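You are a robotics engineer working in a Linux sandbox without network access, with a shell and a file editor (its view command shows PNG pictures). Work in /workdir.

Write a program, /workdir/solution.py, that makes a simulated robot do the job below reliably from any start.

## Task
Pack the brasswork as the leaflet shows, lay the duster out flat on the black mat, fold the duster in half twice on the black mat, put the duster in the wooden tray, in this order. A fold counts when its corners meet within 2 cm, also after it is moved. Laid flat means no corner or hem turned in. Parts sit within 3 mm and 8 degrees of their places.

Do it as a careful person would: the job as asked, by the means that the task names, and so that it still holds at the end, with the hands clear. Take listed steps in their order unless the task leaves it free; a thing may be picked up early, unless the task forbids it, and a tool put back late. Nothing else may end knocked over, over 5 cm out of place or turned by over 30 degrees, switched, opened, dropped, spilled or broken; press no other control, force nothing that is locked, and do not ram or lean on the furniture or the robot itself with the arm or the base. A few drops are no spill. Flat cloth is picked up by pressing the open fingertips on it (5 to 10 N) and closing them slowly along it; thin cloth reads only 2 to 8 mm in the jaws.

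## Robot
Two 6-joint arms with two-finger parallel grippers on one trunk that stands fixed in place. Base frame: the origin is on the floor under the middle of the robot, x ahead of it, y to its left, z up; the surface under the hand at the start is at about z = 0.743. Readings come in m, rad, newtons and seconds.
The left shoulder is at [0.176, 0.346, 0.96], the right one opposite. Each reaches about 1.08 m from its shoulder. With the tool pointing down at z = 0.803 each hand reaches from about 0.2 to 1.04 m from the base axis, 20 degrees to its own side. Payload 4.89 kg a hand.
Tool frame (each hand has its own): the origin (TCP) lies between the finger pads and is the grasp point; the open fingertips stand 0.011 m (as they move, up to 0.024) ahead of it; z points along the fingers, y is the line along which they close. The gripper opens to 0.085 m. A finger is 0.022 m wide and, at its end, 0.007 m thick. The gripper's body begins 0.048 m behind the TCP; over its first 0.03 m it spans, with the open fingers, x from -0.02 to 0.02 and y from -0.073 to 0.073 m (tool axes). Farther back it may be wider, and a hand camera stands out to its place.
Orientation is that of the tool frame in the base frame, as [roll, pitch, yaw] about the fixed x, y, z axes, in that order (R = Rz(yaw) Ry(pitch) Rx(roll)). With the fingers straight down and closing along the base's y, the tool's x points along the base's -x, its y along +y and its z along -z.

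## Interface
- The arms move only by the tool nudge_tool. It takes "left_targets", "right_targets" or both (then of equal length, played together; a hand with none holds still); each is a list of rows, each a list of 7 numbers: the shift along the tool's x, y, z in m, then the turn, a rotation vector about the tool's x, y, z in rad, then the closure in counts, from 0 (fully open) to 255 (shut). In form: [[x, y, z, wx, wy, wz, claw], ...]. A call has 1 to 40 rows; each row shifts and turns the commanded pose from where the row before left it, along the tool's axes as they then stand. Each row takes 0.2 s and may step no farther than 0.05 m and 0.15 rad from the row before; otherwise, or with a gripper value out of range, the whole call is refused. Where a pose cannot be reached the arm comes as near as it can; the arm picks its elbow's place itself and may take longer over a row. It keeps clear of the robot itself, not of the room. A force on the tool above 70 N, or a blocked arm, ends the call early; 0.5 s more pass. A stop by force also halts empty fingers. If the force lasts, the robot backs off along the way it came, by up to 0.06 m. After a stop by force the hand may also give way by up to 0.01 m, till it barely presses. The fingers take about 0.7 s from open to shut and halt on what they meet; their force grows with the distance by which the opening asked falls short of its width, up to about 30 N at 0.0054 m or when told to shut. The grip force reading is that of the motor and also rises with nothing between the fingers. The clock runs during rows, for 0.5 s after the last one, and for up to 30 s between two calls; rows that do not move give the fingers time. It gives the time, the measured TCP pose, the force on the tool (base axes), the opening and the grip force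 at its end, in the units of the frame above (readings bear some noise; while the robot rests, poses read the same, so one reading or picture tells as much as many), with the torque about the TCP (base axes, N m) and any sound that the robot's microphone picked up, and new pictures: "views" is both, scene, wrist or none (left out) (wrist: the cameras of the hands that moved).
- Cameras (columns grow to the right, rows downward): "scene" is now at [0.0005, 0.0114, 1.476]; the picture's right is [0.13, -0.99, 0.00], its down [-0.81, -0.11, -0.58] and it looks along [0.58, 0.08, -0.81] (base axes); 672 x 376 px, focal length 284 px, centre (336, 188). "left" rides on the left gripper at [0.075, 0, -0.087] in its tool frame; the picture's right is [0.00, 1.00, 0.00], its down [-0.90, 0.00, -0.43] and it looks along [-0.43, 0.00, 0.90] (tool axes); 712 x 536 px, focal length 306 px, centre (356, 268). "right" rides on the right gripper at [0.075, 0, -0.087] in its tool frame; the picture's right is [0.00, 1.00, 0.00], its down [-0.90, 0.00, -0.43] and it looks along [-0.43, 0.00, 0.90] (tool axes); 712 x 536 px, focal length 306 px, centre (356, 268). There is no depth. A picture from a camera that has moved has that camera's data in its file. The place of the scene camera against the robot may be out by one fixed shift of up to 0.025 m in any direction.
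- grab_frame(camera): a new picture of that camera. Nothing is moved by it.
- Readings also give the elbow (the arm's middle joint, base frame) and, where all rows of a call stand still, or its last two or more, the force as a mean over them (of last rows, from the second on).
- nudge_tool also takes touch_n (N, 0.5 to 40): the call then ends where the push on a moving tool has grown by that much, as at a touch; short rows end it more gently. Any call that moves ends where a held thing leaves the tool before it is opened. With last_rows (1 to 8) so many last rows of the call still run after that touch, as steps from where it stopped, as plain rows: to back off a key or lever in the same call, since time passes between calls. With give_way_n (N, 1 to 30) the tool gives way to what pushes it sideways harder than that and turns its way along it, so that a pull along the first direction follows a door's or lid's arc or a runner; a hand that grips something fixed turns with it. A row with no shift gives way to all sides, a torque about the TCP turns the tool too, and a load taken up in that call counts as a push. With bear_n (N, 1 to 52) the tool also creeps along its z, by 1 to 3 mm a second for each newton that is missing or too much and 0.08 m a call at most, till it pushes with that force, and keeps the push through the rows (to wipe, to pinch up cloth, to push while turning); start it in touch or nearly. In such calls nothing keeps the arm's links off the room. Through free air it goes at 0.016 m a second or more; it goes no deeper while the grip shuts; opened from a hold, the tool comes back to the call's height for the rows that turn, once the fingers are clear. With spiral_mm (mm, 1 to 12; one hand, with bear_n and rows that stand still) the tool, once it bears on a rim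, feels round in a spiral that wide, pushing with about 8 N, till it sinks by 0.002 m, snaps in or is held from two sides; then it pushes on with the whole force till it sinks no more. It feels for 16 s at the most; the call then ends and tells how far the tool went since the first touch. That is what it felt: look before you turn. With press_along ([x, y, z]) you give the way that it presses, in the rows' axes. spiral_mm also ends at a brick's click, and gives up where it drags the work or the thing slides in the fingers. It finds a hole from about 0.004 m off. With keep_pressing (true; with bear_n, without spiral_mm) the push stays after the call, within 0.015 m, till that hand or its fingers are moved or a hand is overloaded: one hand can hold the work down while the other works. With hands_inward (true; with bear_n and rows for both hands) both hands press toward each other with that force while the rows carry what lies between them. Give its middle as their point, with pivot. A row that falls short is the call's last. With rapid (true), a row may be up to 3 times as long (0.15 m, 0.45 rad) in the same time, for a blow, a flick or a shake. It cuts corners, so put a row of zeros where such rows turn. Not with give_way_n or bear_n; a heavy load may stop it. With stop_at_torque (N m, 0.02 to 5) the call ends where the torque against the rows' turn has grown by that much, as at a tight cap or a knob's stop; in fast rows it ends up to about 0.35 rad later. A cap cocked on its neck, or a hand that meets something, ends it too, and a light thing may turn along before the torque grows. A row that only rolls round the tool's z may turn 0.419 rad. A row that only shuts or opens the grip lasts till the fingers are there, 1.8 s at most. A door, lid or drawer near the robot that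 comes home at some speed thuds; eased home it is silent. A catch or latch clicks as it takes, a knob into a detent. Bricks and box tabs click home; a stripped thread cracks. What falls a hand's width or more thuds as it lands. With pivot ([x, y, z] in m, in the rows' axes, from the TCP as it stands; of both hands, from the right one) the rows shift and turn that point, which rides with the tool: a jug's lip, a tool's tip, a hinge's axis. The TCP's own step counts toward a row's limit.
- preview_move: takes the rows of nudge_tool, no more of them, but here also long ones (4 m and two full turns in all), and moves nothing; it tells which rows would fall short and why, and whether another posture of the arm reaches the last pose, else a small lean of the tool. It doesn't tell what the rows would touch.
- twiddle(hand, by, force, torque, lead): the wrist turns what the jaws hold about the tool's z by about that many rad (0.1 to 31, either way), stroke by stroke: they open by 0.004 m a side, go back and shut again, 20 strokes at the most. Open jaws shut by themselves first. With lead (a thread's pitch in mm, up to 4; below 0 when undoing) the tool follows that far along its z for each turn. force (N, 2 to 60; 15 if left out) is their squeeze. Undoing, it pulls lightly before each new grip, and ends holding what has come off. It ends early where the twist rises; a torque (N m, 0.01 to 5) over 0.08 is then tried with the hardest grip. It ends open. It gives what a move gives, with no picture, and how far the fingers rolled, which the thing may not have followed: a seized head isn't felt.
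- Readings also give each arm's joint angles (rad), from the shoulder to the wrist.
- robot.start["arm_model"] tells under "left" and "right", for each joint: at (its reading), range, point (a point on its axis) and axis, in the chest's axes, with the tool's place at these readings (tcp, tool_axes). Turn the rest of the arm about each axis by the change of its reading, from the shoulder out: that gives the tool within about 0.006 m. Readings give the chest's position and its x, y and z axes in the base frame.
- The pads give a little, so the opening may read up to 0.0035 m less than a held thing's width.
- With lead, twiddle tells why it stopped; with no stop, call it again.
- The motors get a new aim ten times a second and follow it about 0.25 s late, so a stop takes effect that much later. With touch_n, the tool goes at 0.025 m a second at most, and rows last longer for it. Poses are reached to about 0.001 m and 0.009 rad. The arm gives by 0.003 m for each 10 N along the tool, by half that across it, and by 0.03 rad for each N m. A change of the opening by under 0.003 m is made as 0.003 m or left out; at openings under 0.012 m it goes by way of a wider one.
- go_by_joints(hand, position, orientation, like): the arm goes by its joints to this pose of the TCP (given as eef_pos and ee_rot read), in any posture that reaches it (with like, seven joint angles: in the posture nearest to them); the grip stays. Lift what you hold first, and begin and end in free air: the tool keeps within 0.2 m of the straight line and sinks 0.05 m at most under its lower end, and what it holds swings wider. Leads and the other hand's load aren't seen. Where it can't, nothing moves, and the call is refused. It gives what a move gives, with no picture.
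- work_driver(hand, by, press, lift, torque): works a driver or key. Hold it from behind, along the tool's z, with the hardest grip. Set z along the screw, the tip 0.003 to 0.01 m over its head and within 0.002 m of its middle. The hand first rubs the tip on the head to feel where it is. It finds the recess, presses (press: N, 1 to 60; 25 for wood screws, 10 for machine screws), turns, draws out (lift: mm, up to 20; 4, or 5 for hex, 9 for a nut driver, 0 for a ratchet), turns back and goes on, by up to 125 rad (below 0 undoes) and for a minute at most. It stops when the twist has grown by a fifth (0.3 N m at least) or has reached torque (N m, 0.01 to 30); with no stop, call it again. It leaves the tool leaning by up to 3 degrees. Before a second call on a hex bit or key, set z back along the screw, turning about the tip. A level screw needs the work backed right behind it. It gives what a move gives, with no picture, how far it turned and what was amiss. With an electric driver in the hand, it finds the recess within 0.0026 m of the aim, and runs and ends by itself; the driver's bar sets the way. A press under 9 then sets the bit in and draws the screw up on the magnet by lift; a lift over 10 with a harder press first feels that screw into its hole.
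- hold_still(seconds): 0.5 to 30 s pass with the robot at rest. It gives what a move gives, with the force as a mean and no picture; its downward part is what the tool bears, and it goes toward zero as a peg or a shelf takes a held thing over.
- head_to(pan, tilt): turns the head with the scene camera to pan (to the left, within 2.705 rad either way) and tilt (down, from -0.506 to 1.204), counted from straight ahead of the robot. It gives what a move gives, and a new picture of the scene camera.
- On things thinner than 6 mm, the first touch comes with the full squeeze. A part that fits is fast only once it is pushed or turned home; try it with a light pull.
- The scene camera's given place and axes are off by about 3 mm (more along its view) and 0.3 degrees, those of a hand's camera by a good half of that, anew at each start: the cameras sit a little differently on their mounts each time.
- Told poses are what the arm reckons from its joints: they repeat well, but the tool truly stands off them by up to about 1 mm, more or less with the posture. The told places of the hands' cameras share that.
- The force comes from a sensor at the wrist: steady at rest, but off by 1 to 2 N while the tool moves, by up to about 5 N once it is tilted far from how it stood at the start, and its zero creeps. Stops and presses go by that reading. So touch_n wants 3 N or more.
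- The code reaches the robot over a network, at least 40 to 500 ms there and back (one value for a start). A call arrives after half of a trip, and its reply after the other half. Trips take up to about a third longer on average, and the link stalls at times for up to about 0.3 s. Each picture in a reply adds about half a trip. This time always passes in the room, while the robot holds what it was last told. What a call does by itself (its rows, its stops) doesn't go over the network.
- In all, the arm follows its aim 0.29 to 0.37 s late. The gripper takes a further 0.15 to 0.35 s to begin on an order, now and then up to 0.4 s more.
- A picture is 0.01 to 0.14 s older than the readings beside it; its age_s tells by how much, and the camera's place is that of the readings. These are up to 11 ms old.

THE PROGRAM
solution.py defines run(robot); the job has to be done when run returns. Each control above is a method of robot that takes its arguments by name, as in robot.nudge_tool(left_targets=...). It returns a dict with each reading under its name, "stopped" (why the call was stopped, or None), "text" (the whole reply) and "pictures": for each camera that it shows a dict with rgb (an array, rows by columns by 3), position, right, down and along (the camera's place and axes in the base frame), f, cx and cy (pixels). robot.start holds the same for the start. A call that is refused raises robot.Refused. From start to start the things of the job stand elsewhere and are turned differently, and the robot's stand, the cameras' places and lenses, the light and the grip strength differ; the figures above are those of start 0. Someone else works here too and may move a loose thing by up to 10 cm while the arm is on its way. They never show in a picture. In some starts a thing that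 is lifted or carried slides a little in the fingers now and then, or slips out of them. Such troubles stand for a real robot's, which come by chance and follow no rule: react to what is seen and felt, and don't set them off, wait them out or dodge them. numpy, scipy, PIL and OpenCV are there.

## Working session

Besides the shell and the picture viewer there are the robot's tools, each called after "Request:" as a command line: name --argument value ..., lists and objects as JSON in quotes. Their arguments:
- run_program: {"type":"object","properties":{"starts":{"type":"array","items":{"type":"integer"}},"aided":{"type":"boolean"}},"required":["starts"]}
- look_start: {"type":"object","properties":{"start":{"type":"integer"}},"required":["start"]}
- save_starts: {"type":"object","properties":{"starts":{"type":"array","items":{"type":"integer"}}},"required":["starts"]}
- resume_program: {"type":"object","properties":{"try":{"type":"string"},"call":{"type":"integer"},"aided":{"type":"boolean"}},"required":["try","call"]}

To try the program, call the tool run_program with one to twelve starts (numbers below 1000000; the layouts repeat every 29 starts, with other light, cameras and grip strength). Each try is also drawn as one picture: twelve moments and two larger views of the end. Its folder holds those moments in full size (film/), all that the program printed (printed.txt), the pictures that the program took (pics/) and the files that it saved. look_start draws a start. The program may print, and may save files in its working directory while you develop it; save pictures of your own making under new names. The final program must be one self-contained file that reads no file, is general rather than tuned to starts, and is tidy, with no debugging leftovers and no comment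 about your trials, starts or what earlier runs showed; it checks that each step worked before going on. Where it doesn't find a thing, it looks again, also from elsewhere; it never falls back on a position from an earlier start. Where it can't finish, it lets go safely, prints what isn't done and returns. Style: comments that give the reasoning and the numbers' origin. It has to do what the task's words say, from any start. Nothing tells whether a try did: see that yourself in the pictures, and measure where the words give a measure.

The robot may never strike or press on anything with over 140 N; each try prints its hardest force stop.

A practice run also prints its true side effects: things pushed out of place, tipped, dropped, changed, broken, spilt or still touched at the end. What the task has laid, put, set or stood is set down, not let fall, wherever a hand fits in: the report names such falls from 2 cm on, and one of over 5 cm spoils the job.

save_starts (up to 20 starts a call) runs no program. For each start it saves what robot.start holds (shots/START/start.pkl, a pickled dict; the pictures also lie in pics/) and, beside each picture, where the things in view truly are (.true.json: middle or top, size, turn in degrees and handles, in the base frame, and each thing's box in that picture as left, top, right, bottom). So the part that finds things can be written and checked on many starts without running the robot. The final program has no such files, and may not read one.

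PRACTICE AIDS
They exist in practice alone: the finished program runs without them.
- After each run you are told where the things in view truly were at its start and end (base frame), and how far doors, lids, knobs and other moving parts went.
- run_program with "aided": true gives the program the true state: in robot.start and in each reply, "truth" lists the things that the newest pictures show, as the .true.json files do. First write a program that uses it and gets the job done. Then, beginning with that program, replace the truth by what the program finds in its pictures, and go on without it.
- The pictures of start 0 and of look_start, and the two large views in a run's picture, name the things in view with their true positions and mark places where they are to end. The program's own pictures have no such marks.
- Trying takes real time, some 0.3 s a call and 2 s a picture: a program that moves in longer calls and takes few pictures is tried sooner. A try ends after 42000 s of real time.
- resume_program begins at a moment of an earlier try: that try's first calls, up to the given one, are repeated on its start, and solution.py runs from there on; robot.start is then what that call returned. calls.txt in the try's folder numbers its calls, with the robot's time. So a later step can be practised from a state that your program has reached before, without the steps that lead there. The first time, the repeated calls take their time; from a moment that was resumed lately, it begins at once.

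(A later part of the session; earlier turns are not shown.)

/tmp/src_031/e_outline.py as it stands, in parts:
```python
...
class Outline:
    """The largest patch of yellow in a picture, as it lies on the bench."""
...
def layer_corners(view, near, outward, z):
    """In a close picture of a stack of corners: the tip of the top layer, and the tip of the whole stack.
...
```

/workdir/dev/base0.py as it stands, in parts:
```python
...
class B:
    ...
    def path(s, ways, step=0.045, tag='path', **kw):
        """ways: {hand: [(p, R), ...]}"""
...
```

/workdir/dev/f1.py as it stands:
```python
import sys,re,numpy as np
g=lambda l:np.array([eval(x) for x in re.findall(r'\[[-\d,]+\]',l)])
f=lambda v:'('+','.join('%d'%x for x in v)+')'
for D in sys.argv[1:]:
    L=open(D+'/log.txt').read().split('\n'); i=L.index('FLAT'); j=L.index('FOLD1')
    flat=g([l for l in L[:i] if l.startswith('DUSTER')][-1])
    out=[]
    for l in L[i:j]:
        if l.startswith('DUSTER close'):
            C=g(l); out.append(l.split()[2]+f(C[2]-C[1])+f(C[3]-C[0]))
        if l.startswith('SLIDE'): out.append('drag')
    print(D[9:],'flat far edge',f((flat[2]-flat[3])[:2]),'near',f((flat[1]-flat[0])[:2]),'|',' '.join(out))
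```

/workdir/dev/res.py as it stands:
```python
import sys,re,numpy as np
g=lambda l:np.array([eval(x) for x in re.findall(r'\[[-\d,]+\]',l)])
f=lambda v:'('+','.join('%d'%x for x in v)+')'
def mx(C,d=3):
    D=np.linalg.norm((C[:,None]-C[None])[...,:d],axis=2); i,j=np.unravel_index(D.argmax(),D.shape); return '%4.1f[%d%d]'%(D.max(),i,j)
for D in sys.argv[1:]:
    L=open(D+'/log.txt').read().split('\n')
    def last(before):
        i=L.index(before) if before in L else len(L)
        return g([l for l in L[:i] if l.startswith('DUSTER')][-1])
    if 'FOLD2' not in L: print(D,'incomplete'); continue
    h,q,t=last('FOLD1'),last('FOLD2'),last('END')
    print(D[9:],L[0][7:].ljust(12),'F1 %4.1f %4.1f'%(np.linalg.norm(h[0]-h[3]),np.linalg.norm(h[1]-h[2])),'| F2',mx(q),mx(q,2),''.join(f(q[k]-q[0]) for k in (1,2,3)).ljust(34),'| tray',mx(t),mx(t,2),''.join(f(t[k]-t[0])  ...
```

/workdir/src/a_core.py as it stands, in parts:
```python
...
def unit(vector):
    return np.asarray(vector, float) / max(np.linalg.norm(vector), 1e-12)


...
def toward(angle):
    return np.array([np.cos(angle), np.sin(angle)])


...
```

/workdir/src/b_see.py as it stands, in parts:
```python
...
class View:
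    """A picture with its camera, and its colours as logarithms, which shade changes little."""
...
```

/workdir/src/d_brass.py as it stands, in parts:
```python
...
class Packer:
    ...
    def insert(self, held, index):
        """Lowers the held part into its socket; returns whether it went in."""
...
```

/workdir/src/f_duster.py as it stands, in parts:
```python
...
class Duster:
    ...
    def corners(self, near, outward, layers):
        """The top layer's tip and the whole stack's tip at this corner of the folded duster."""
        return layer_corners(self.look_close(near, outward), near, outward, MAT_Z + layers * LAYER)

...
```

```bash
cd /workdir; python dev/f1.py runs/027_* runs/028_* 2>&1 | tail -30; python dev/res.py runs/027_* runs/028_* | tail -30; grep -n "stagger" /tmp/src_028/f_duster.py
```

```text
start175 flat far edge (8,-382) near (10,-380) | one(-10,10,0)(14,3,2) drag one(-2,3,0)(14,2,3) c3(-2,3,0)(14,2,3) drag c3(-4,2,1)(3,-2,2)
start176 flat far edge (8,-382) near (3,-381) | one(-2,8,1)(8,1,3) c3(-2,8,1)(8,1,3) drag c3(-3,7,1)(2,-2,3)
start178 flat far edge (10,-383) near (8,-379) | one(-5,9,1)(9,3,2) c3(-5,9,1)(9,3,2) drag c3(-6,8,1)(4,1,2)
start180 flat far edge (5,-379) near (1,-378) | one(1,7,2)(10,-1,2) c3(1,7,2)(10,-1,2) drag c3(0,5,2)(2,-4,9)
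start181 flat far edge (10,-382) near (5,-381) | one(-2,11,2)(13,0,3) c3(-2,11,2)(13,0,3) drag c3(-2,7,2)(3,-2,4)
start182 flat far edge (9,-380) near (6,-381) | one(-11,13,1)(11,5,3) drag one(-4,8,1)(11,4,4) c3(-4,8,1)(11,4,4) drag c3(-4,7,1)(6,3,4)
start183 flat far edge (8,-382) near (6,-379) | one(-7,9,2)(12,4,3) c3(-7,9,2)(12,4,3) drag c3(-7,8,1)(8,2,3) drag c3(-7,8,1)(7,2,4)
start184 flat far edge (6,-383) near (-1,-382) | one(-3,10,1)(14,1,3) c3(-3,10,1)(14,1,3) drag c3(-3,8,1)(5,-1,3)
start186 flat far edge (10,-382) near (7,-381) | one(-6,9,2)(10,2,3) c3(-6,9,2)(10,2,3) drag c3(-6,8,1)(4,-1,3)
start187 flat far edge (9,-383) near (3,-382) | one(-6,13,2)(15,3,4) c3(-6,13,2)(15,3,4) drag c3(-6,9,2)(6,0,4)
start197 flat far edge (9,-382) near (6,-379) | one(-9,10,2)(11,-1,4) drag one(-2,4,1)(11,-1,4) c3(-2,4,1)(11,-1,4) drag c3(-3,3,1)(5,-3,4)
start198 flat far edge (10,-383) near (7,-381) | one(-11,9,5)(5,0,7) c3(-11,9,5)(5,0,7) drag c3(-11,8,4)(-1,-2,5)
start203 flat far edge (6,-382) near (10,-378) | one(-7,11,2)(15,0,2) c3(-7,11,2)(15,0,2) drag c3(-8,7,2)(0,-3,3)
start206 flat far edge (7,-381) near (5,-382) | one(-5,10,2)(15,3,4) c3(-5,10,2)(15,3,4) drag c3(-6,6,1)(3,0,4)
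start208 flat far edge (6,-382) near (9,-379) | one(-5,8,2)(13,0,3) c3(-5,8,2)(13,0,3) drag c3(-6,3,1)(3,-3,7)
start214 flat far edge (14,-381) near (8,-381) | one(-6,11,1)(14,2,2) c3(-6,11,1)(14,2,2) drag c3(-7,6,0)(0,-2,2)
start217 flat far edge (7,-382) near (8,-380) | one(-5,9,3)(12,2,3) c3(-5,9,3)(12,2,3) drag c3(-7,5,2)(-2,-3,3)
start218 flat far edge (13,-382) near (9,-382) | one(-13,14,1)(13,7,3) c3(-13,14,1)(13,7,3) drag c3(-15,10,1)(3,5,4)
start219 flat far edge (10,-383) near (12,-379) | one(-7,10,2)(13,1,3) c3(-7,10,2)(13,1,3) drag c3(-8,6,1)(3,-1,3)
start220 flat far edge (10,-382) near (8,-381) | one(-4,9,2)(13,0,2) c3(-4,9,2)(13,0,2) drag c3(-5,5,1)(3,-3,5)
start222 flat far edge (8,-382) near (2,-382) | one(-2,8,1)(9,-1,3) c3(-2,8,1)(9,-1,3)
start224 flat far edge (10,-382) near (7,-381) | one(0,8,2)(9,-2,2) c3(0,8,2)(9,-2,2) drag c3(0,6,2)(0,-5,3)
start229 flat far edge (6,-381) near (10,-374) | one(-16,-3,0)(-20,-5,4) drag one(-5,-8,3)(-19,-8,4) c3(-5,-8,3)(-19,-8,4) drag c3(-7,-5,2)(3,-3,2)
start231 flat far edge (13,-382) near (7,-380) | one(0,8,2)(10,0,3) c3(0,8,2)(10,0,3) drag c3(-1,6,2)(4,-2,3)
start175 1 A 0 B 0    F1  4.1  4.6 | F2 15.0[01] 14.3[02] (-2,11,10)(-3,14,3)(1,1,1)         | tray 13.9[12] 12.0[02] (-1,0,10)(-1,12,3)(1,1,1)          d (1,-11)(2,-2)(0,0)
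start176 2 A 0 B 1    F1  4.1  7.7 | F2 16.6[02] 16.3[02] (-5,9,8)(3,16,3)(5,3,1)            | tray 21.7[12] 21.1[12] (-13,-8,8)(-2,10,3)(4,0,2)         d (-8,-17)(-5,-6)(-1,-3)
start178 4 A 1 B 0    F1  4.6 10.0 | F2 19.1[13] 19.0[13] (-5,13,3)(-10,6,2)(1,-5,1)         | tray 17.1[23] 17.0[23] (-1,10,4)(-9,6,3)(3,-6,1)          d (4,-3)(1,0)(2,-1)
start180 6 A 0 B 0    F1 10.0  5.4 | F2 16.5[13] 16.0[13] (1,12,6)(-6,9,2)(1,-4,2)           | tray 16.2[23] 16.2[23] (-3,-1,6)(-3,8,2)(3,-7,2)          d (-4,-13)(3,-1)(2,-3)
start181 7 A 0 B 1    F1  5.4  7.5 | F2 22.8[02] 22.5[02] (4,8,11)(8,21,4)(10,8,1)           | tray 19.6[12] 18.7[12] (5,-4,9)(10,14,3)(11,1,2)          d (1,-12)(2,-7)(1,-7)
start182 8 A 1 B 1    F1  7.8  8.1 | F2 20.8[02] 20.4[02] (8,10,7)(-4,20,4)(6,7,0)           | tray 17.1[12] 16.4[12] (7,2,8)(-3,15,3)(5,1,1)            d (-1,-8)(1,-5)(-1,-6)
start183 9 A 0 B 1    F1  8.3 10.7 | F2 17.2[23] 17.2[23] (2,7,8)(-3,9,3)(11,-1,2)           | tray 19.2[23] 19.2[23] (-3,-3,7)(-4,7,2)(11,-5,2)         d (-5,-10)(-1,-2)(0,-4)
start184 10 A 0 B 0   F1  5.9  8.6 | F2 16.4[12] 15.7[12] (0,10,8)(-14,3,3)(0,3,2)           | tray 16.8[02] 16.6[02] (-1,-5,7)(-14,-9,2)(1,-7,2)        d (-1,-15)(0,-12)(1,-10)
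start186 12 A 0 B 1   F1  5.1 10.0 | F2 17.4[02] 17.3[02] (-4,3,5)(-17,3,2)(-3,2,2)          | tray 15.0[02] 15.0[02] (-9,-10,6)(-15,0,1)(-1,1,2)        d (-5,-13)(2,-3)(2,-1)
start187 13 A 1 B 0   F1  7.2 11.0 | F2 18.5[23] 18.4[23] (3,6,9)(3,17,0)(10,0,2)            | tray 17.8[12] 17.1[12] (-1,-7,8)(1,10,3)(9,-1,2)          d (-4,-13)(-2,-7)(-1,-1)
start197 23 A 0 B 0   F1  7.1  4.4 | F2 13.0[23] 13.0[23] (0,5,7)(-4,3,2)(7,-4,2)            | tray 13.4[23] 13.3[23] (-1,2,7)(-5,1,1)(8,-2,2)           d (-1,-3)(-1,-2)(1,2)
start198 24 A 1 B 1   F1  5.5 14.2 | F2 18.0[13] 16.2[13] (-1,12,9)(-5,3,3)(5,-3,1)          | tray 15.3[13] 13.0[13] (0,1,10)(-1,-3,3)(7,-10,2)         d (1,-11)(4,-6)(2,-7)
start203 0 A 0        F1  4.2 10.8 | F2 20.8[01] 17.0[01] (1,17,12)(-2,13,1)(2,2,1)          | tray 18.9[13] 16.0[13] (3,14,12)(0,9,1)(4,-2,2)           d (2,-3)(2,-4)(2,-4)
start206 3 A 0        F1  5.0  8.5 | F2 26.4[02] 26.4[02] (-2,5,8)(-23,13,-1)(-5,6,1)        | tray 24.5[01] 23.4[01] (-18,-15,7)(-17,2,0)(1,-9,1)       d (-16,-20)(6,-11)(6,-15)
start208 5 A 1        F1  8.2  6.8 | F2 11.2[13] 10.8[23] (3,4,8)(2,5,4)(6,-5,2)             | tray 22.5[01] 21.0[01] (0,-21,8)(1,-8,4)(2,-18,2)         d (-3,-25)(-1,-13)(-4,-13)
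start214 11 A 1       F1  2.8  9.2 | F2 17.8[02] 17.7[02] (-4,4,8)(-17,5,2)(-6,-5,0)         | tray 21.4[12] 21.0[12] (8,4,6)(-11,13,2)(-2,-1,1)         d (12,0)(6,8)(4,4)
start217 14 A 0       F1  4.7  8.8 | F2 21.8[13] 21.2[13] (-9,6,7)(-2,11,2)(12,3,2)          | tray 28.3[13] 28.2[13] (-17,-10,4)(-4,10,3)(9,1,2)        d (-8,-16)(-2,-1)(-3,-2)
start218 15 A 2       F1  7.1 18.1 | F2 52.2[01] 52.0[01] (20,48,5)(-8,37,0)(4,22,0)         | tray 39.9[01] 39.6[01] (27,29,5)(-1,32,0)(11,13,0)        d (7,-19)(7,-5)(7,-9)
start219 16 A 2       F1  4.4 10.0 | F2 56.0[01] 55.5[01] (49,26,8)(28,32,1)(13,8,1)         | tray 32.3[01] 32.3[01] (31,9,0)(14,9,0)(11,2,1)           d (-18,-17)(-14,-23)(-2,-6)
start220 17 A 0       F1  6.6  7.1 | F2 14.2[13] 13.6[13] (-5,11,6)(-3,9,3)(3,0,2)           | tray 15.7[01] 14.6[01] (4,14,6)(-2,12,2)(5,1,2)           d (9,3)(1,3)(2,1)
start222 19 A 1       F1  9.5  8.3 | F2 15.8[23] 15.3[23] (-2,8,9)(1,13,6)(9,0,2)            | tray 16.6[23] 16.6[23] (8,4,7)(3,12,3)(10,-3,2)           d (10,-4)(2,-1)(1,-3)
start224 21 A 2       F1  5.8  6.3 | F2 117.5[01] 117.5[01] (101,60,0)(51,60,2)(21,30,0)       | tray 62.4[01] 62.4[01] (41,47,0)(28,43,0)(6,14,1)         d (-60,-13)(-23,-17)(-15,-16)
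start229 26 A 1       F1  4.7  8.8 | F2 25.0[23] 25.0[23] (2,10,6)(1,13,1)(-6,-11,2)         | tray 30.6[23] 30.6[23] (-4,-4,6)(-1,15,0)(-7,-15,1)       d (-6,-14)(-2,2)(-1,-4)
start231 28 A 2       F1  5.4  6.4 | F2 38.1[01] 38.1[01] (15,35,0)(9,21,0)(9,12,1)          | tray 36.7[01] 36.7[01] (32,18,0)(21,19,0)(6,2,1)          d (17,-17)(12,-2)(-3,-10)
13:         along=(0.07, 0.06), right=0.018, eased={1: 0.013, 2: 0.023}, drag=4, stagger=0.007, stroke=3,
407:                        + (not close) * P['stagger'] * unit(b2 - a2))
```

```bash
cd /workdir; cat > dev/off.py <<'EOF'
"""offline: stage measurements from an unaided run's pictures"""
import sys,glob,json,numpy as np
sys.path.insert(0,'/workdir'); import solution as S
from PIL import Image
def view(f):
    d=json.load(open(f[:-4]+'.json')); d['rgb']=np.array(Image.open(f).convert('RGB')); return S.View(d)
f=lambda v:'(%d,%d)'%tuple(np.round(v*1000))
for D in sys.argv[1:]:
    fs=sorted(glob.glob(D+'/pics/*.png'))[3:]; out=[]; last=None; stage=0
    for p in fs:
        d=json.load(open(p[:-4]+'.json')); z=d['position'][2]; a=d['along']; r=d['right']
        close= z<0.92 and abs(r[0])>0.5
        if not close and z>0.95 and abs(r[0])<0.1:
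            o=S.Outline(view(p))
            if o.whole and o.area>0.1*S.SIDE**2:
                last=o; stage={0:1}.get(0) and (1 if o.area>0.8*S.SIDE**2 else 2 if o.area>0.4*S.SIDE**2 else 3)
                if stage>1: out.append('|')
        elif close and last is not None and z>0.87:
            v=view(p); k=0 if a[1]<0 else 1
            under=last.corners[k]
            outward=S.unit(under-last.centre) if stage!=2 else S.unit(S.toward(last.yaw+np.pi/2)-S.toward(last.yaw))
            top,stack=S.layer_corners(v,under,outward,S.MAT_Z+{1:2,2:4,3:5}[stage]*S.LAYER)
            out.append('LR'[k]+f(top-under)+(f(stack-under) if stage>1 else ''))
    print(D[-3:],' '.join(out))
EOF
python dev/off.py runs/031_*
```

```text
232 L(10,6) L(-2,4) R(0,8) | L(-3,-10)(-2,2) L(11,-1)(-2,2) | | L(9,-19)(-1,1)
233 L(10,2) L(0,0) R(-3,9) | L(-3,-22)(-2,-2) L(14,-8)(-2,-2) L(4,-6)(-4,-1) | | L(8,-17)(1,-3)
234 L(10,2) L(-1,1) R(-4,8) | L(-3,-25)(-2,-1) L(10,-7)(-2,-1) L(5,-4)(-3,-1) | | L(-3,-15)(-4,0)
235 L(18,1) L(0,0) R(-3,2) | L(6,-36)(2,2) L(1,-13)(8,16) | | L(4,-37)(-4,-5)
236 L(7,5) L(-1,4) R(-5,5) | L(-1,-18)(-1,3) L(9,-4)(0,2) | | L(6,-21)(-3,-2)
237 L(13,-3) L(2,-6) R(-8,6) | L(-2,-25)(-3,1) L(13,-16)(-3,1) L(9,-14)(-2,1) L(-3,-21)(-2,1) | | L(8,-15)(-1,0)
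238 L(15,3) L(0,-5) R(-4,5) | L(7,-17)(-2,3) L(-2,-5)(1,6) | | L(-6,-25)(-1,1)
239 L(9,0) R(-4,10) | L(5,-15)(-1,-4) L(11,-5)(2,1) | | L(-4,-16)(0,-2)
240 L(13,0) L(0,-5) R(-6,4) | L(1,-28)(1,-1) L(17,-4)(1,-1) L(7,-5)(2,0) | | L(4,-16)(-3,1)
241 L(13,7) L(3,7) R(2,1) R(-6,11) | L(14,-16)(-1,5) L(0,-9)(-8,6) L(3,-3)(-7,7) | | L(0,-17)(0,0)
242 L(9,3) L(-2,2) R(-6,4) | L(10,-17)(-3,3) L(-3,-15)(-2,3) L(5,-7)(-2,3) L(12,1)(-2,3) | | L(18,-11)(-2,0)
243 L(13,4) L(0,3) R(-5,6) | L(9,-17)(-1,3) L(4,-9)(-1,3) L(-2,-7)(0,7) | | L(10,-17)(0,-4)
```

```bash
cd /workdir; cat dev/stw4.py; python dev/stw4.py runs/027_* runs/028_*; sed -n '/^FOLD2/,$p' runs/027_start176/log.txt | cut -c1-220 | head -50
```

```text
import sys,re,glob,numpy as np
g=lambda l:np.array([eval(x) for x in re.findall(r'\[[-\d,]+\]',l)]).astype(float)
f=lambda v:'('+','.join('%d'%x for x in v)+')'
R=[]
for D in sorted(glob.glob('runs/02[03-8]_start*')+glob.glob('runs/019*')):
    try: L=open(D+'/log.txt').read().split('\n')
    except: continue
    S=[k for k,l in enumerate(L) if l.startswith('STOW')]
    if not S or 'False' in L[S[0]]: continue
    k=S[0]; T=[j for j in range(k) if L[j].startswith('TAKE')][-1]
    pre=[l for l in L[:T] if l.startswith('DUSTER') and ' note ' not in l]; post=[l for l in L[k:] if l.startswith('DUSTER')]
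    if not pre or not post: continue
    B,C=g(pre[-1]),g(post[0])
    if np.linalg.norm(B[:,None]-B[None],axis=2).max()>40: continue
    calls=[l for l in L[:T] if 'nudge' in l][-5:]
    gap=float(re.search(r'gap ([\d.]+)',calls[-1]).group(1))*1000
    F=[re.search(r'F\[(.*?)\]',c).group(1) for c in calls[-3:-1]]
    notes=[(l.split()[3],g(l)) for l in L[T-1:k] if l.startswith('DUSTER note')]
    d=(C-C[0])-(B-B[0]); top=lambda l:float(re.search(r'top ([\d.]+)',l).group(1))*1000-743
    R.append((gap,D[5:]+' gap %.1f top %d->%d '%(gap,top(pre[-1]),top(post[0]))+''.join(f(d[i,:2]) for i in (1,2,3)).ljust(28)+' pre'+''.join(f((B-B[0])[i]) for i in (1,2))+' '+' '.join(t[:4]+''.join(f(((X-X[0])-(B-B[0]))[i,:2]) for i in (1,2,3))+'c0'+f((X-B)[0,:2]) for t,X in notes if t in('shut','lifted'))))
for r in sorted(R): print(r[1])
023_start71 gap 3.6 top 38->46 (-6,-25)(-1,-18)(-2,-15)     pre(5,-6,11)(10,13,6) 
020_start1 gap 3.7 top 34->35 (-3,-6)(-3,-8)(0,-6)         pre(13,-11,16)(16,5,5) 
024_start94 gap 4.0 top 27->35 (-59,-4)(-31,-3)(-1,-23)     pre(-2,-2,9)(-13,-2,2) shut(-12,-14)(-5,-7)(-4,8)c0(15,-14) lift(-36,-8)(-26,2)(-15,17)c0(46,-68)
019_start5 gap 4.1 top 35->40 (1,-9)(-1,-4)(-1,1)          pre(16,-4,17)(12,2,7) 
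025_start128 gap 4.3 top 37->35 (2,-4)(12,-4)(17,-12)        pre(11,-16,15)(3,3,3) shut(-2,-3)(-1,-2)(0,0)c0(0,0)
020_start16 gap 4.4 top 40->36 (7,-8)(5,0)(1,-3)            pre(22,7,8)(14,12,0) 
028_start206 gap 4.4 top 31->37 (-13,-25)(3,-11)(4,-15)      pre(-2,5,8)(-23,13,-1) 
019_start22 gap 4.5 top 27->42 (-2,-5)(-2,-4)(-1,-5)        pre(9,-27,17)(16,-3,12) 
020_start6 gap 4.7 top 26->39 (6,-15)(1,-8)(-1,-6)         pre(6,-1,11)(13,5,6) 
019_start9 gap 4.8 top 26->40 (-3,-9)(-4,-7)(0,-7)         pre(3,-4,19)(19,19,9) 
020_start2 gap 4.8 top 38->40 (6,-18)(5,-11)(-2,-3)        pre(14,-2,11)(24,8,0) 
020_start20 gap 4.9 top 40->39 (1,-24)(2,-22)(0,-7)         pre(13,-4,8)(5,11,3) 
019_start11 gap 5.1 top 28->39 (1,-12)(1,-3)(1,-4)          pre(0,11,17)(3,15,6) 
019_start15 gap 5.2 top 26->40 (5,-15)(4,-6)(0,-5)          pre(-3,-9,16)(-4,-3,9) 
020_start15 gap 5.2 top 27->30 (-4,-14)(0,-9)(0,-1)         pre(8,-13,7)(19,-3,3) 
019_start3 gap 5.3 top 31->40 (-2,-11)(-1,1)(6,2)          pre(5,-11,15)(11,-8,6) 
024_start88 gap 5.3 top 31->39 (-53,-21)(-39,-15)(-18,-5)   pre(4,-23,9)(0,1,6) shut(-8,-6)(-6,-13)(-2,-1)c0(12,-6) lift(-48,5)(-37,2)(-24,12)c0(57,-62)
027_start180 gap 5.4 top 33->42 (-4,-13)(3,-1)(2,-3)         pre(1,12,6)(-6,9,2) lift(0,-11)(3,-2)(2,-4)c0(11,-102)
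026_start156 gap 5.6 top 29->44 (-1,-12)(3,-3)(3,-5)         pre(-1,8,8)(-7,11,1) shut(-1,-1)(0,3)(0,3)c0(0,0) lift(1,-10)(4,-2)(3,-4)c0(16,-104)
023_start81 gap 5.9 top 27->40 (-8,-13)(-3,-3)(-4,-4)       pre(-5,-4,11)(-5,15,2) 
027_start175 gap 6.1 top 38->37 (1,-11)(2,-2)(0,0)           pre(-2,11,10)(-3,14,3) lift(1,-9)(0,-3)(-1,0)c0(0,-105)
023_start73 gap 6.2 top 30->38 (7,-12)(10,-2)(2,2)          pre(-8,2,6)(-9,5,2) 
027_start183 gap 6.3 top 30->39 (-5,-10)(-1,-2)(0,-4)        pre(2,7,8)(-3,9,3) lift(-2,-9)(1,-2)(1,-2)c0(13,-104)
023_start74 gap 6.5 top 36->39 (3,-9)(1,-5)(2,1)            pre(2,1,7)(6,15,3) 
019_start20 gap 6.7 top 30->43 (1,-15)(0,-9)(-2,-4)         pre(-2,-5,15)(14,2,12) 
027_start198 gap 6.7 top 38->48 (1,-11)(4,-6)(2,-7)          pre(-1,12,9)(-5,3,3) lift(2,-9)(3,-8)(2,-7)c0(4,-101)
028_start231 gap 6.8 top 56->58 (-5,1)(-1,6)(-5,-8)          pre(15,35,0)(9,21,0) 
026_start145 gap 7.0 top 35->35 (-1,-10)(-2,-8)(-3,-8)       pre(19,2,11)(2,6,3) shut(-3,2)(-3,2)(-1,6)c0(0,2) lift(-4,-12)(-6,-10)(-4,-8)c0(-3,-105)
023_start80 gap 7.1 top 39->45 (3,-21)(2,-17)(-1,-14)       pre(2,0,13)(6,16,0) 
025_start130 gap 7.2 top 26->39 (-8,-31)(-2,-25)(13,-21)     pre(6,-10,11)(3,-1,3) shut(0,-4)(0,0)(0,0)c0(0,0)
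027_start182 gap 7.2 top 36->38 (-1,-8)(1,-5)(-1,-6)         pre(8,10,7)(-4,20,4) lift(0,-7)(-1,-6)(-1,-6)c0(-3,-107)
026_start148 gap 7.3 top 38->35 (-9,-7)(-1,0)(-1,-1)         pre(14,-1,16)(1,13,2) shut(-2,3)(-1,4)(0,3)c0(0,0) lift(-6,-5)(-1,-1)(0,-2)c0(8,-105)
028_start214 gap 7.3 top 41->42 (3,-2)(6,7)(4,5)             pre(-4,4,8)(-17,5,2) 
024_start90 gap 7.5 top 33->38 (-14,5)(-5,4)(-7,-4)         pre(14,6,9)(3,3,3) shut(-7,-3)(12,5)(6,-2)c0(10,-13) lift(-13,11)(10,13)(1,6)c0(15,-81)
026_start165 gap 7.5 top 30->40 (-11,-12)(-9,-8)(-6,-5)      pre(4,-4,15)(-1,14,4) shut(-4,-2)(-3,0)(-2,0)c0(0,0) lift(-8,-11)(-8,-8)(-6,-3)c0(0,-92)
023_start72 gap 7.6 top 34->32 (-3,-36)(-1,-25)(0,-10)      pre(9,2,10)(5,8,2) 
023_start76 gap 7.6 top 41->42 (-3,-33)(-5,-31)(-6,-32)     pre(3,5,18)(7,25,0) 
025_start121 gap 7.7 top 36->33 (-2,0)(-3,7)(-1,12)          pre(8,-3,8)(4,0,3) shut(-1,-7)(-1,1)(0,1)c0(0,0)
025_start129 gap 7.7 top 38->50 (37,24)(24,25)(22,25)        pre(7,-9,12)(7,4,3) shut(-1,-3)(-1,0)(0,0)c0(0,0)
028_start203 gap 8.0 top 34->35 (7,-4)(4,-3)(2,-5)           pre(1,17,12)(-2,13,1) 
026_start164 gap 8.1 top 34->36 (-1,-10)(-1,-4)(-3,-7)       pre(7,19,7)(-6,14,1) shut(-2,-3)(-2,1)(-2,1)c0(0,-1) lift(0,-12)(-1,-6)(-1,-7)c0(6,-86)
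027_start178 gap 8.4 top 33->38 (4,-3)(1,0)(2,-1)            pre(-5,13,3)(-10,6,2) lift(2,-6)(2,-4)(4,-2)c0(7,-109)
023_start77 gap 8.6 top 44->38 (-12,-37)(-11,-28)(0,-1)     pre(1,-4,7)(5,14,0) 
025_start137 gap 8.7 top 37->51 (-48,-11)(-33,-2)(-25,-6)    pre(13,-22,18)(10,4,4) shut(-2,-4)(-2,0)(0,-1)c0(0,0)
023_start75 gap 8.8 top 40->41 (0,-23)(-5,-14)(1,-4)        pre(3,-7,11)(9,11,3) 
028_start229 gap 9.4 top 36->34 (-3,-13)(-1,0)(0,-5)         pre(2,10,6)(1,13,1) 
027_start186 gap 9.7 top 30->34 (-5,-13)(2,-3)(2,-1)         pre(-4,3,5)(-17,3,2) lift(-2,-15)(1,-7)(1,-2)c0(-1,-109)
028_start222 gap 9.9 top 36->38 (1,-13)(2,-3)(0,-3)          pre(-2,8,9)(1,13,6) 
019_start0 gap 10.4 top 24->34 (0,-12)(-2,-4)(0,2)          pre(-2,-10,17)(7,-3,10) 
025_start124 gap 10.4 top 39->43 (63,3)(161,104)(180,119)     pre(12,-17,16)(5,1,2) shut(-2,-2)(0,-1)(0,1)c0(0,0)
026_start154 gap 10.4 top 24->36 (0,-11)(0,-11)(0,-9)         pre(4,-18,19)(4,3,4) shut(0,1)(-2,3)(0,2)c0(-1,-1) lift(2,-10)(0,-9)(1,-7)c0(4,-70)
026_start167 gap 10.4 top 39->32 (9,-11)(12,5)(1,-7)          pre(13,32,12)(-1,29,0) shut(-2,-1)(-2,1)(-1,1)c0(0,0) lift(2,-16)(3,-4)(1,-6)c0(9,-86)
019_start18 gap 10.5 top 36->43 (5,-13)(-4,-7)(1,-8)         pre(8,-2,13)(5,14,7) 
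026_start160 gap 10.5 top 36->33 (4,0)(10,3)(2,0)             pre(21,12,21)(5,28,4) shut(-3,1)(-2,2)(-1,2)c0(0,0) lift(-1,-2)(-1,-1)(0,0)c0(5,-100)
026_start171 gap 10.5 top 36->32 (-1,-2)(-2,1)(-2,-1)         pre(16,8,8)(2,2,3) shut(-2,-3)(-1,0)(0,0)c0(0,0) lift(-4,-4)(-3,-1)(-2,-1)c0(7,-97)
027_start187 gap 10.8 top 35->40 (-4,-13)(-2,-7)(-1,-1)       pre(3,6,9)(3,17,0) lift(-2,-12)(-3,-7)(-1,-1)c0(3,-97)
028_start220 gap 10.8 top 38->37 (8,0)(3,5)(3,2)              pre(-5,11,6)(-3,9,3) 
027_start184 gap 10.9 top 31->32 (-1,-15)(0,-12)(1,-10)       pre(0,10,8)(-14,3,3) lift(5,-15)(1,-12)(1,-9)c0(-4,-111)
027_start197 gap 10.9 top 32->34 (-1,-3)(-1,-2)(1,2)          pre(0,5,7)(-4,3,2) lift(-2,-5)(-2,-4)(0,1)c0(1,-113)
025_start126 gap 11.2 top 35->54 (-122,-27)(12,104)(7,119)    pre(7,-4,15)(3,8,4) shut(-2,-5)(-1,-2)(0,0)c0(0,0)
027_start181 gap 11.2 top 37->37 (1,-12)(2,-7)(1,-7)          pre(4,8,11)(8,21,4) lift(2,-9)(1,-5)(1,-5)c0(2,-95)
028_start208 gap 11.2 top 33->35 (-3,-25)(-1,-13)(-4,-13)     pre(3,4,8)(2,5,4) 
019_start19 gap 11.6 top 44->40 (-6,-9)(-2,-4)(-3,-4)        pre(8,-12,25)(1,2,9) 
026_start150 gap 11.6 top 39->37 (-12,-19)(-6,-7)(-2,-2)      pre(14,9,8)(1,4,3) shut(-3,0)(-2,4)(-1,4)c0(0,0) lift(-6,-13)(-4,-6)(-2,-1)c0(3,-81)
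027_start176 gap 11.8 top 37->31 (-8,-17)(-5,-6)(-1,-3)       pre(-5,9,8)(3,16,3) lift(-5,-15)(-6,-5)(-1,-2)c0(0,-112)
025_start120 gap 12.0 top 34->42 (-13,-9)(-2,-3)(8,-1)        pre(10,4,5)(0,17,0) shut(-3,-1)(-2,0)(0,-1)c0(0,0)
026_start173 gap 12.6 top 37->36 (-5,-14)(-1,-13)(1,-9)       pre(1,-12,13)(1,3,3) shut(-2,-2)(-1,0)(-1,2)c0(0,0) lift(1,-11)(2,-9)(2,-6)c0(7,-70)
025_start127 gap 12.8 top 40->38 (-59,12)(-54,23)(-44,30)     pre(-4,0,7)(-3,3,5) shut(-2,-3)(-1,2)(0,1)c0(-1,0)
FOLD2
  #281 preview_move  PREVIEW every row is in reach
  #282 nudge_tool  L[12] [0.5333 0.3993 0.9991] F[0.0, -0.2, -0.3] gap 0.0851 R[12] [ 0.4967 -0.4209  1.0018] F[0.6, -0.3, -0.1] gap 0.0851 t=504.7
  #283 grab_frame {'camera': 'right'}
LOCATE wooden tray [ 0.5196 -0.4533  0.74  ] yaw 0.052 m 0.96 (err mm [ 1.6 -0.3  0. ] tilt 0 yaw -87.0) 
  #284 preview_move  PREVIEW every row is in reach
  #285 nudge_tool  L[5] [0.5352 0.3991 1.0001] F[-0.1, 0.1, -0.3] gap 0.0851 t=507.2
  #286 nudge_tool  R[13] [ 0.483  -0.0027  0.7633] F[0.5, -0.8, 0.6] gap 0.0745 t=510.6
  #287 nudge_tool {'bear_n': 14, 'press_along': [0.0019999986666669337, -0.08349516676794311, 0.9965061751598567]} R[7] [ 0.482  -0.0046  0.7586] F[0.1, -4.8, 13.2] gap 0.0775 t=512.9
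  #288 nudge_tool {'bear_n': 14, 'press_along': [-5.421010862427522e-20, -0.07153151114084369, 0.9974383404070183]} R[3] [ 0.4819 -0.0028  0.7591] F[-0.7, -4.1, 13.9] gap 0.0771 t=514.3
  #289 nudge_tool {'bear_n': 14, 'press_along': [-5.421010862427522e-20, -0.06953649272697235, 0.9975794084579089]} R[3] [ 0.4819 -0.0024  0.7588] F[-0.4, -3.3, 12.6] gap 0.0768 t=515.8
  #290 nudge_tool {'bear_n': 14, 'press_along': [0.0019999986666669333, -0.05756070543727866, 0.998340004805425]} R[3] [ 0.4821 -0.0032  0.7583] F[-0.3, -3.8, 13.1] gap 0.0771 t=517.2
  #291 nudge_tool {'bear_n': 14, 'press_along': [0.0, -0.05556402276542377, 0.998455126369795]} R[3] [ 0.4821 -0.0024  0.7581] F[-0.6, -3.9, 14.2] gap 0.0771 t=518.6
  #292 nudge_tool {'bear_n': 14, 'press_along': [2.710505431213761e-20, -0.043578848240360187, 0.9990499907342192]} R[7] [0.4816 0.0116 0.7669] F[-2.2, -13.1, 16.2] gap 0.0384 t=520.9
  #293 nudge_tool {'bear_n': 14, 'press_along': [-0.001999998666666933, -0.07352609637632757, 0.9972912880181958]} R[7] [0.4807 0.0287 0.7682] F[0.0, -11.6, 12.6] gap 0.0118 t=523.1
  #294 nudge_tool  R[2] [0.4807 0.0288 0.7682] F[-0.2, -11.8, 12.8] gap 0.0118 t=524.3
TAKE True 
  #295 nudge_tool  R[7] [ 0.483  -0.0555  0.8478] F[2.7, -0.1, -0.9] gap 0.0122 t=526.6
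  #296 grab_frame {'camera': 'right'}
DUSTER note r lifted v20 [392,31,744] [382,25,748] [389,42,747] [396,32,746] top 0.867 open 0.18 MISS 03:5 12:18 01:12 23:12 max 18
  #297 nudge_tool  R[22] [ 0.5185 -0.4338  0.8547] F[0.0, -0.1, -0.7] gap 0.0118 t=532.1
  #298 nudge_tool  R[6] [ 0.5223 -0.5002  0.784 ] F[-0.1, 0.1, 0.3] gap 0.0118 t=534.1
  #299 nudge_tool  R[2] [ 0.5223 -0.5002  0.784 ] F[0.0, 0.0, 0.3] gap 0.0350 t=536.4
  #300 nudge_tool  R[2] [ 0.5221 -0.501   0.8406] F[0.1, -0.1, -0.5] gap 0.0350 t=537.6
STOW True 
  #301 preview_move  PREVIEW every row is in reach
  #302 nudge_tool  L[7] [0.5352 0.3991 1.0001] F[0.3, -0.2, 0.1] gap 0.0851 R[7] [ 0.5001 -0.4538  0.9511] F[-0.1, -0.5, -0.2] gap 0.0851 t=540.8
  #303 grab_frame {'camera': 'right'}
SEE v21 [428,-373] [428,-571] [628,-558] [614,-364] area 0.266 yaw 0.05
DUSTER  [430,-385,746] [417,-393,754] [428,-375,749] [434,-385,748] top 0.774 open 0.26 MISS 03:4 12:22 01:17 23:12 max 22
  #304 preview_move  PREVIEW every row is in reach
  #305 nudge_tool  L[10] [0.5352 0.3992 1.0001] F[0.3, 0.1, 0.0] gap 0.0851 R[10] [ 0.4356 -0.3792  0.808 ] F[-0.2, -0.3, 0.7] gap 0.0851 t=544.2
  #306 grab_frame {'camera': 'right'}
TIPS 5 near [ 428. -373.] top [ 421. -395.] stack [ 417. -385.]
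DUSTER close tray v22 [430,-385,746] [417,-393,754] [428,-375,749] [434,-385,748] top 0.774 open 0.26 MISS 03:4 12:22 01:17 23:12 max 22
CORNERS in the tray 0.010847251625591112
  #307 preview_move  PREVIEW every row is in reach
  #308 nudge_tool  R[12] [ 0.536  -0.4415  0.9996] F[-0.4, -0.2, 0.1] gap 0.0851 t=547.9
  #309 nudge_tool  L[5] [0.6188 0.3941 0.9   ] F[-0.3, 0.2, -0.1] gap 0.0851 t=549.7
  #310 grab_frame {'camera': 'left'}
INSPECT None ({0, 1, 2, 3, 4, 5}, '[0.6197 0.3945 0.74  ] yaw -0.003 m 0.00 (err mm [-0.3 -0.5  0. ] tilt 0 yaw -90.0)', 'l[646,454,781]/0/-90.0 v[648,394,777]/0/143.0 l[646,335,781]/0/-90.0 c[590,335,766]/0/-40.0 w[589,
  #311 nudge_tool  L[2] [0.6187 0.394  0.8999] F[0.1, 0.2, -0.4] gap 0.0851 t=551.9
  #312 preview_move  PREVIEW every row is in reach
  #313 nudge_tool  L[6] [0.6187 0.394  0.9494] F[0.1, 0.3, -0.6] gap 0.0851 t=554.1
  #314 nudge_tool  R[2] [ 0.536  -0.4415  0.9996] F[-0.3, 0.1, 0.2] gap 0.0851 t=555.4
  #315 preview_move  PREVIEW every row is in reach
  #316 nudge_tool  R[5] [ 0.536  -0.4415  0.9996] F[-0.4, -0.2, 0.3] gap 0.0851 t=557.4
All is done.
DONE
```

```bash
cd /workdir; cat dev/e11.py; cat runs/030_*/log.txt | grep -v '^  #' | cut -c1-200 | head -60;  cat runs/029_*/log.txt | grep -v '^  #' | cut -c1-200 | head -60
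```

```text
def rel(tag, B=None):
    C = np.array(true('duster')[0]['own_corners']) * 1000; C = C - C[0]
    f = lambda v: '(' + ','.join('%d' % round(x) for x in v) + ')'
    OUT.append(tag + ''.join(f(C[k] if B is None else np.r_[(C - B)[k, :2], C[k, 2]]) for k in (1, 2, 3))); return C
OUT = []
def trial(d, o, along=0.5, tab=0.065, force=14, lean=0.7, back=0.085, height=0.085, slack=0.012):
    arms = d.arms
    P['force'][4] = force
    a, b = o.corners[[NEAR_RIGHT, FAR_RIGHT]]
    inward = unit(o.centre - (a + b) / 2)
    hold = Hold(RIGHT, o.edge(a + along * (b - a), -inward) + tab * inward, inward, 0.0)
    arms.withdraw({LEFT: d.parked(LEFT)}, CLEAR_Z)
    ok = d.take(hold, 4, tab); OUT.append('take %s gap %.1f' % (ok, 1000 * arms.gap(RIGHT)))
    if lean > 0:
        arms.move({RIGHT: [hold.pose(at(hold.pin + 0.004 * inward, MAT_Z + 0.008), 0.0, 0.0), hold.pose(at(hold.pin + 0.012 * inward, MAT_Z + 0.016), 0.0, min(lean, 0.6))]}, step=0.018)
        arms.look(RIGHT); rel('rolled', B)
    arms.move({RIGHT: [hold.pose(at(hold.pin - back * inward, CLOTH_Z + height), 0.0, lean)]}, step=0.018)
    arms.look(RIGHT); rel('lift', B)
    bk = toward(np.pi / 2 + wrap(d.tray.yaw, np.pi / 2))
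    there = Hold(RIGHT, d.tray.foot[:2] - bk * (SIDE / 4 - tab + P['right']), bk, 0.0)
    arms.move({RIGHT: [there.pose(at(there.pin + 0.07 * bk, CLOTH_Z + height), 0.0, lean), there.pose(at(there.pin, CLOTH_Z + 0.02), 0.0, min(lean, 0.7))]}, step=0.018)
    arms.look(RIGHT); rel('down', B)
    if lean > 0: arms.move({RIGHT: [there.pose(at(there.pin + slack * bk, CLOTH_Z + 0.015), 0.0, 0.0)]}, step=0.018)
    d.let_go([there])
    d.see(d.tray.foot[:2], 0.14); rel('tray', B)
@logged
def run(robot):
    global B
    arms = Arms(robot); d = Duster(arms); arms.save = True
    arms.look(LEFT)
    m = true('black mat')[0]['top']
    d.mat = Thing(MAT, at(m, BENCH_Z), spin(0))
    d.tray = Thing(TRAY, at([0.56, -0.416], BENCH_Z), spin(np.radians(-3)))
    o = d.see(np.array(true('duster')[0]['own_corners'])[0, :2] + [0.095, -0.095], 0.14)
    B = rel('pre')
    trial(d, o, **V)
    print('RESULT', V, ' '.join(OUT))
SEE v02 [446,198] [441,10] [641,10] [639,186] area 0.254 yaw -0.02
DUSTER  [442,199,744] [445,182,762] [443,196,756] [451,198,746] top 0.78 open 0.26 MISS 03:9 12:15 01:25 23:13 max 25
TAKE True 
SEE v06 [467,-321] [451,-511] [645,-521] [656,-338] area 0.250 yaw -0.07
DUSTER  [469,-322,746] [469,-341,759] [470,-325,756] [480,-324,748] top 0.776 open 0.25 MISS 03:11 12:16 01:23 23:13 max 23
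RESULT {'lean': 0.7} pre(3,-17,18)(1,-3,12)(9,-1,2) take True gap 9.6 rolled(-1,-3,18)(-2,1,12)(0,2,2) lift(-1,-1,13)(1,0,12)(2,0,2) down(-5,-1,12)(0,0,10)(1,-1,2) tray(-3,-2,13)(0,0,10)(2,-1,2)
SEE v00 [446,197] [441,10] [641,10] [639,185] area 0.254 yaw -0.02
DUSTER  [442,199,744] [445,182,762] [443,196,756] [451,198,746] top 0.78 open 0.26 MISS 03:9 12:15 01:25 23:13 max 25
TAKE True 
RESULT {'along': 0.75} pre(3,-17,18)(1,-3,12)(9,-1,2) take True gap 10.9 lift(7,-25)(14,-15)(4,-4)
```

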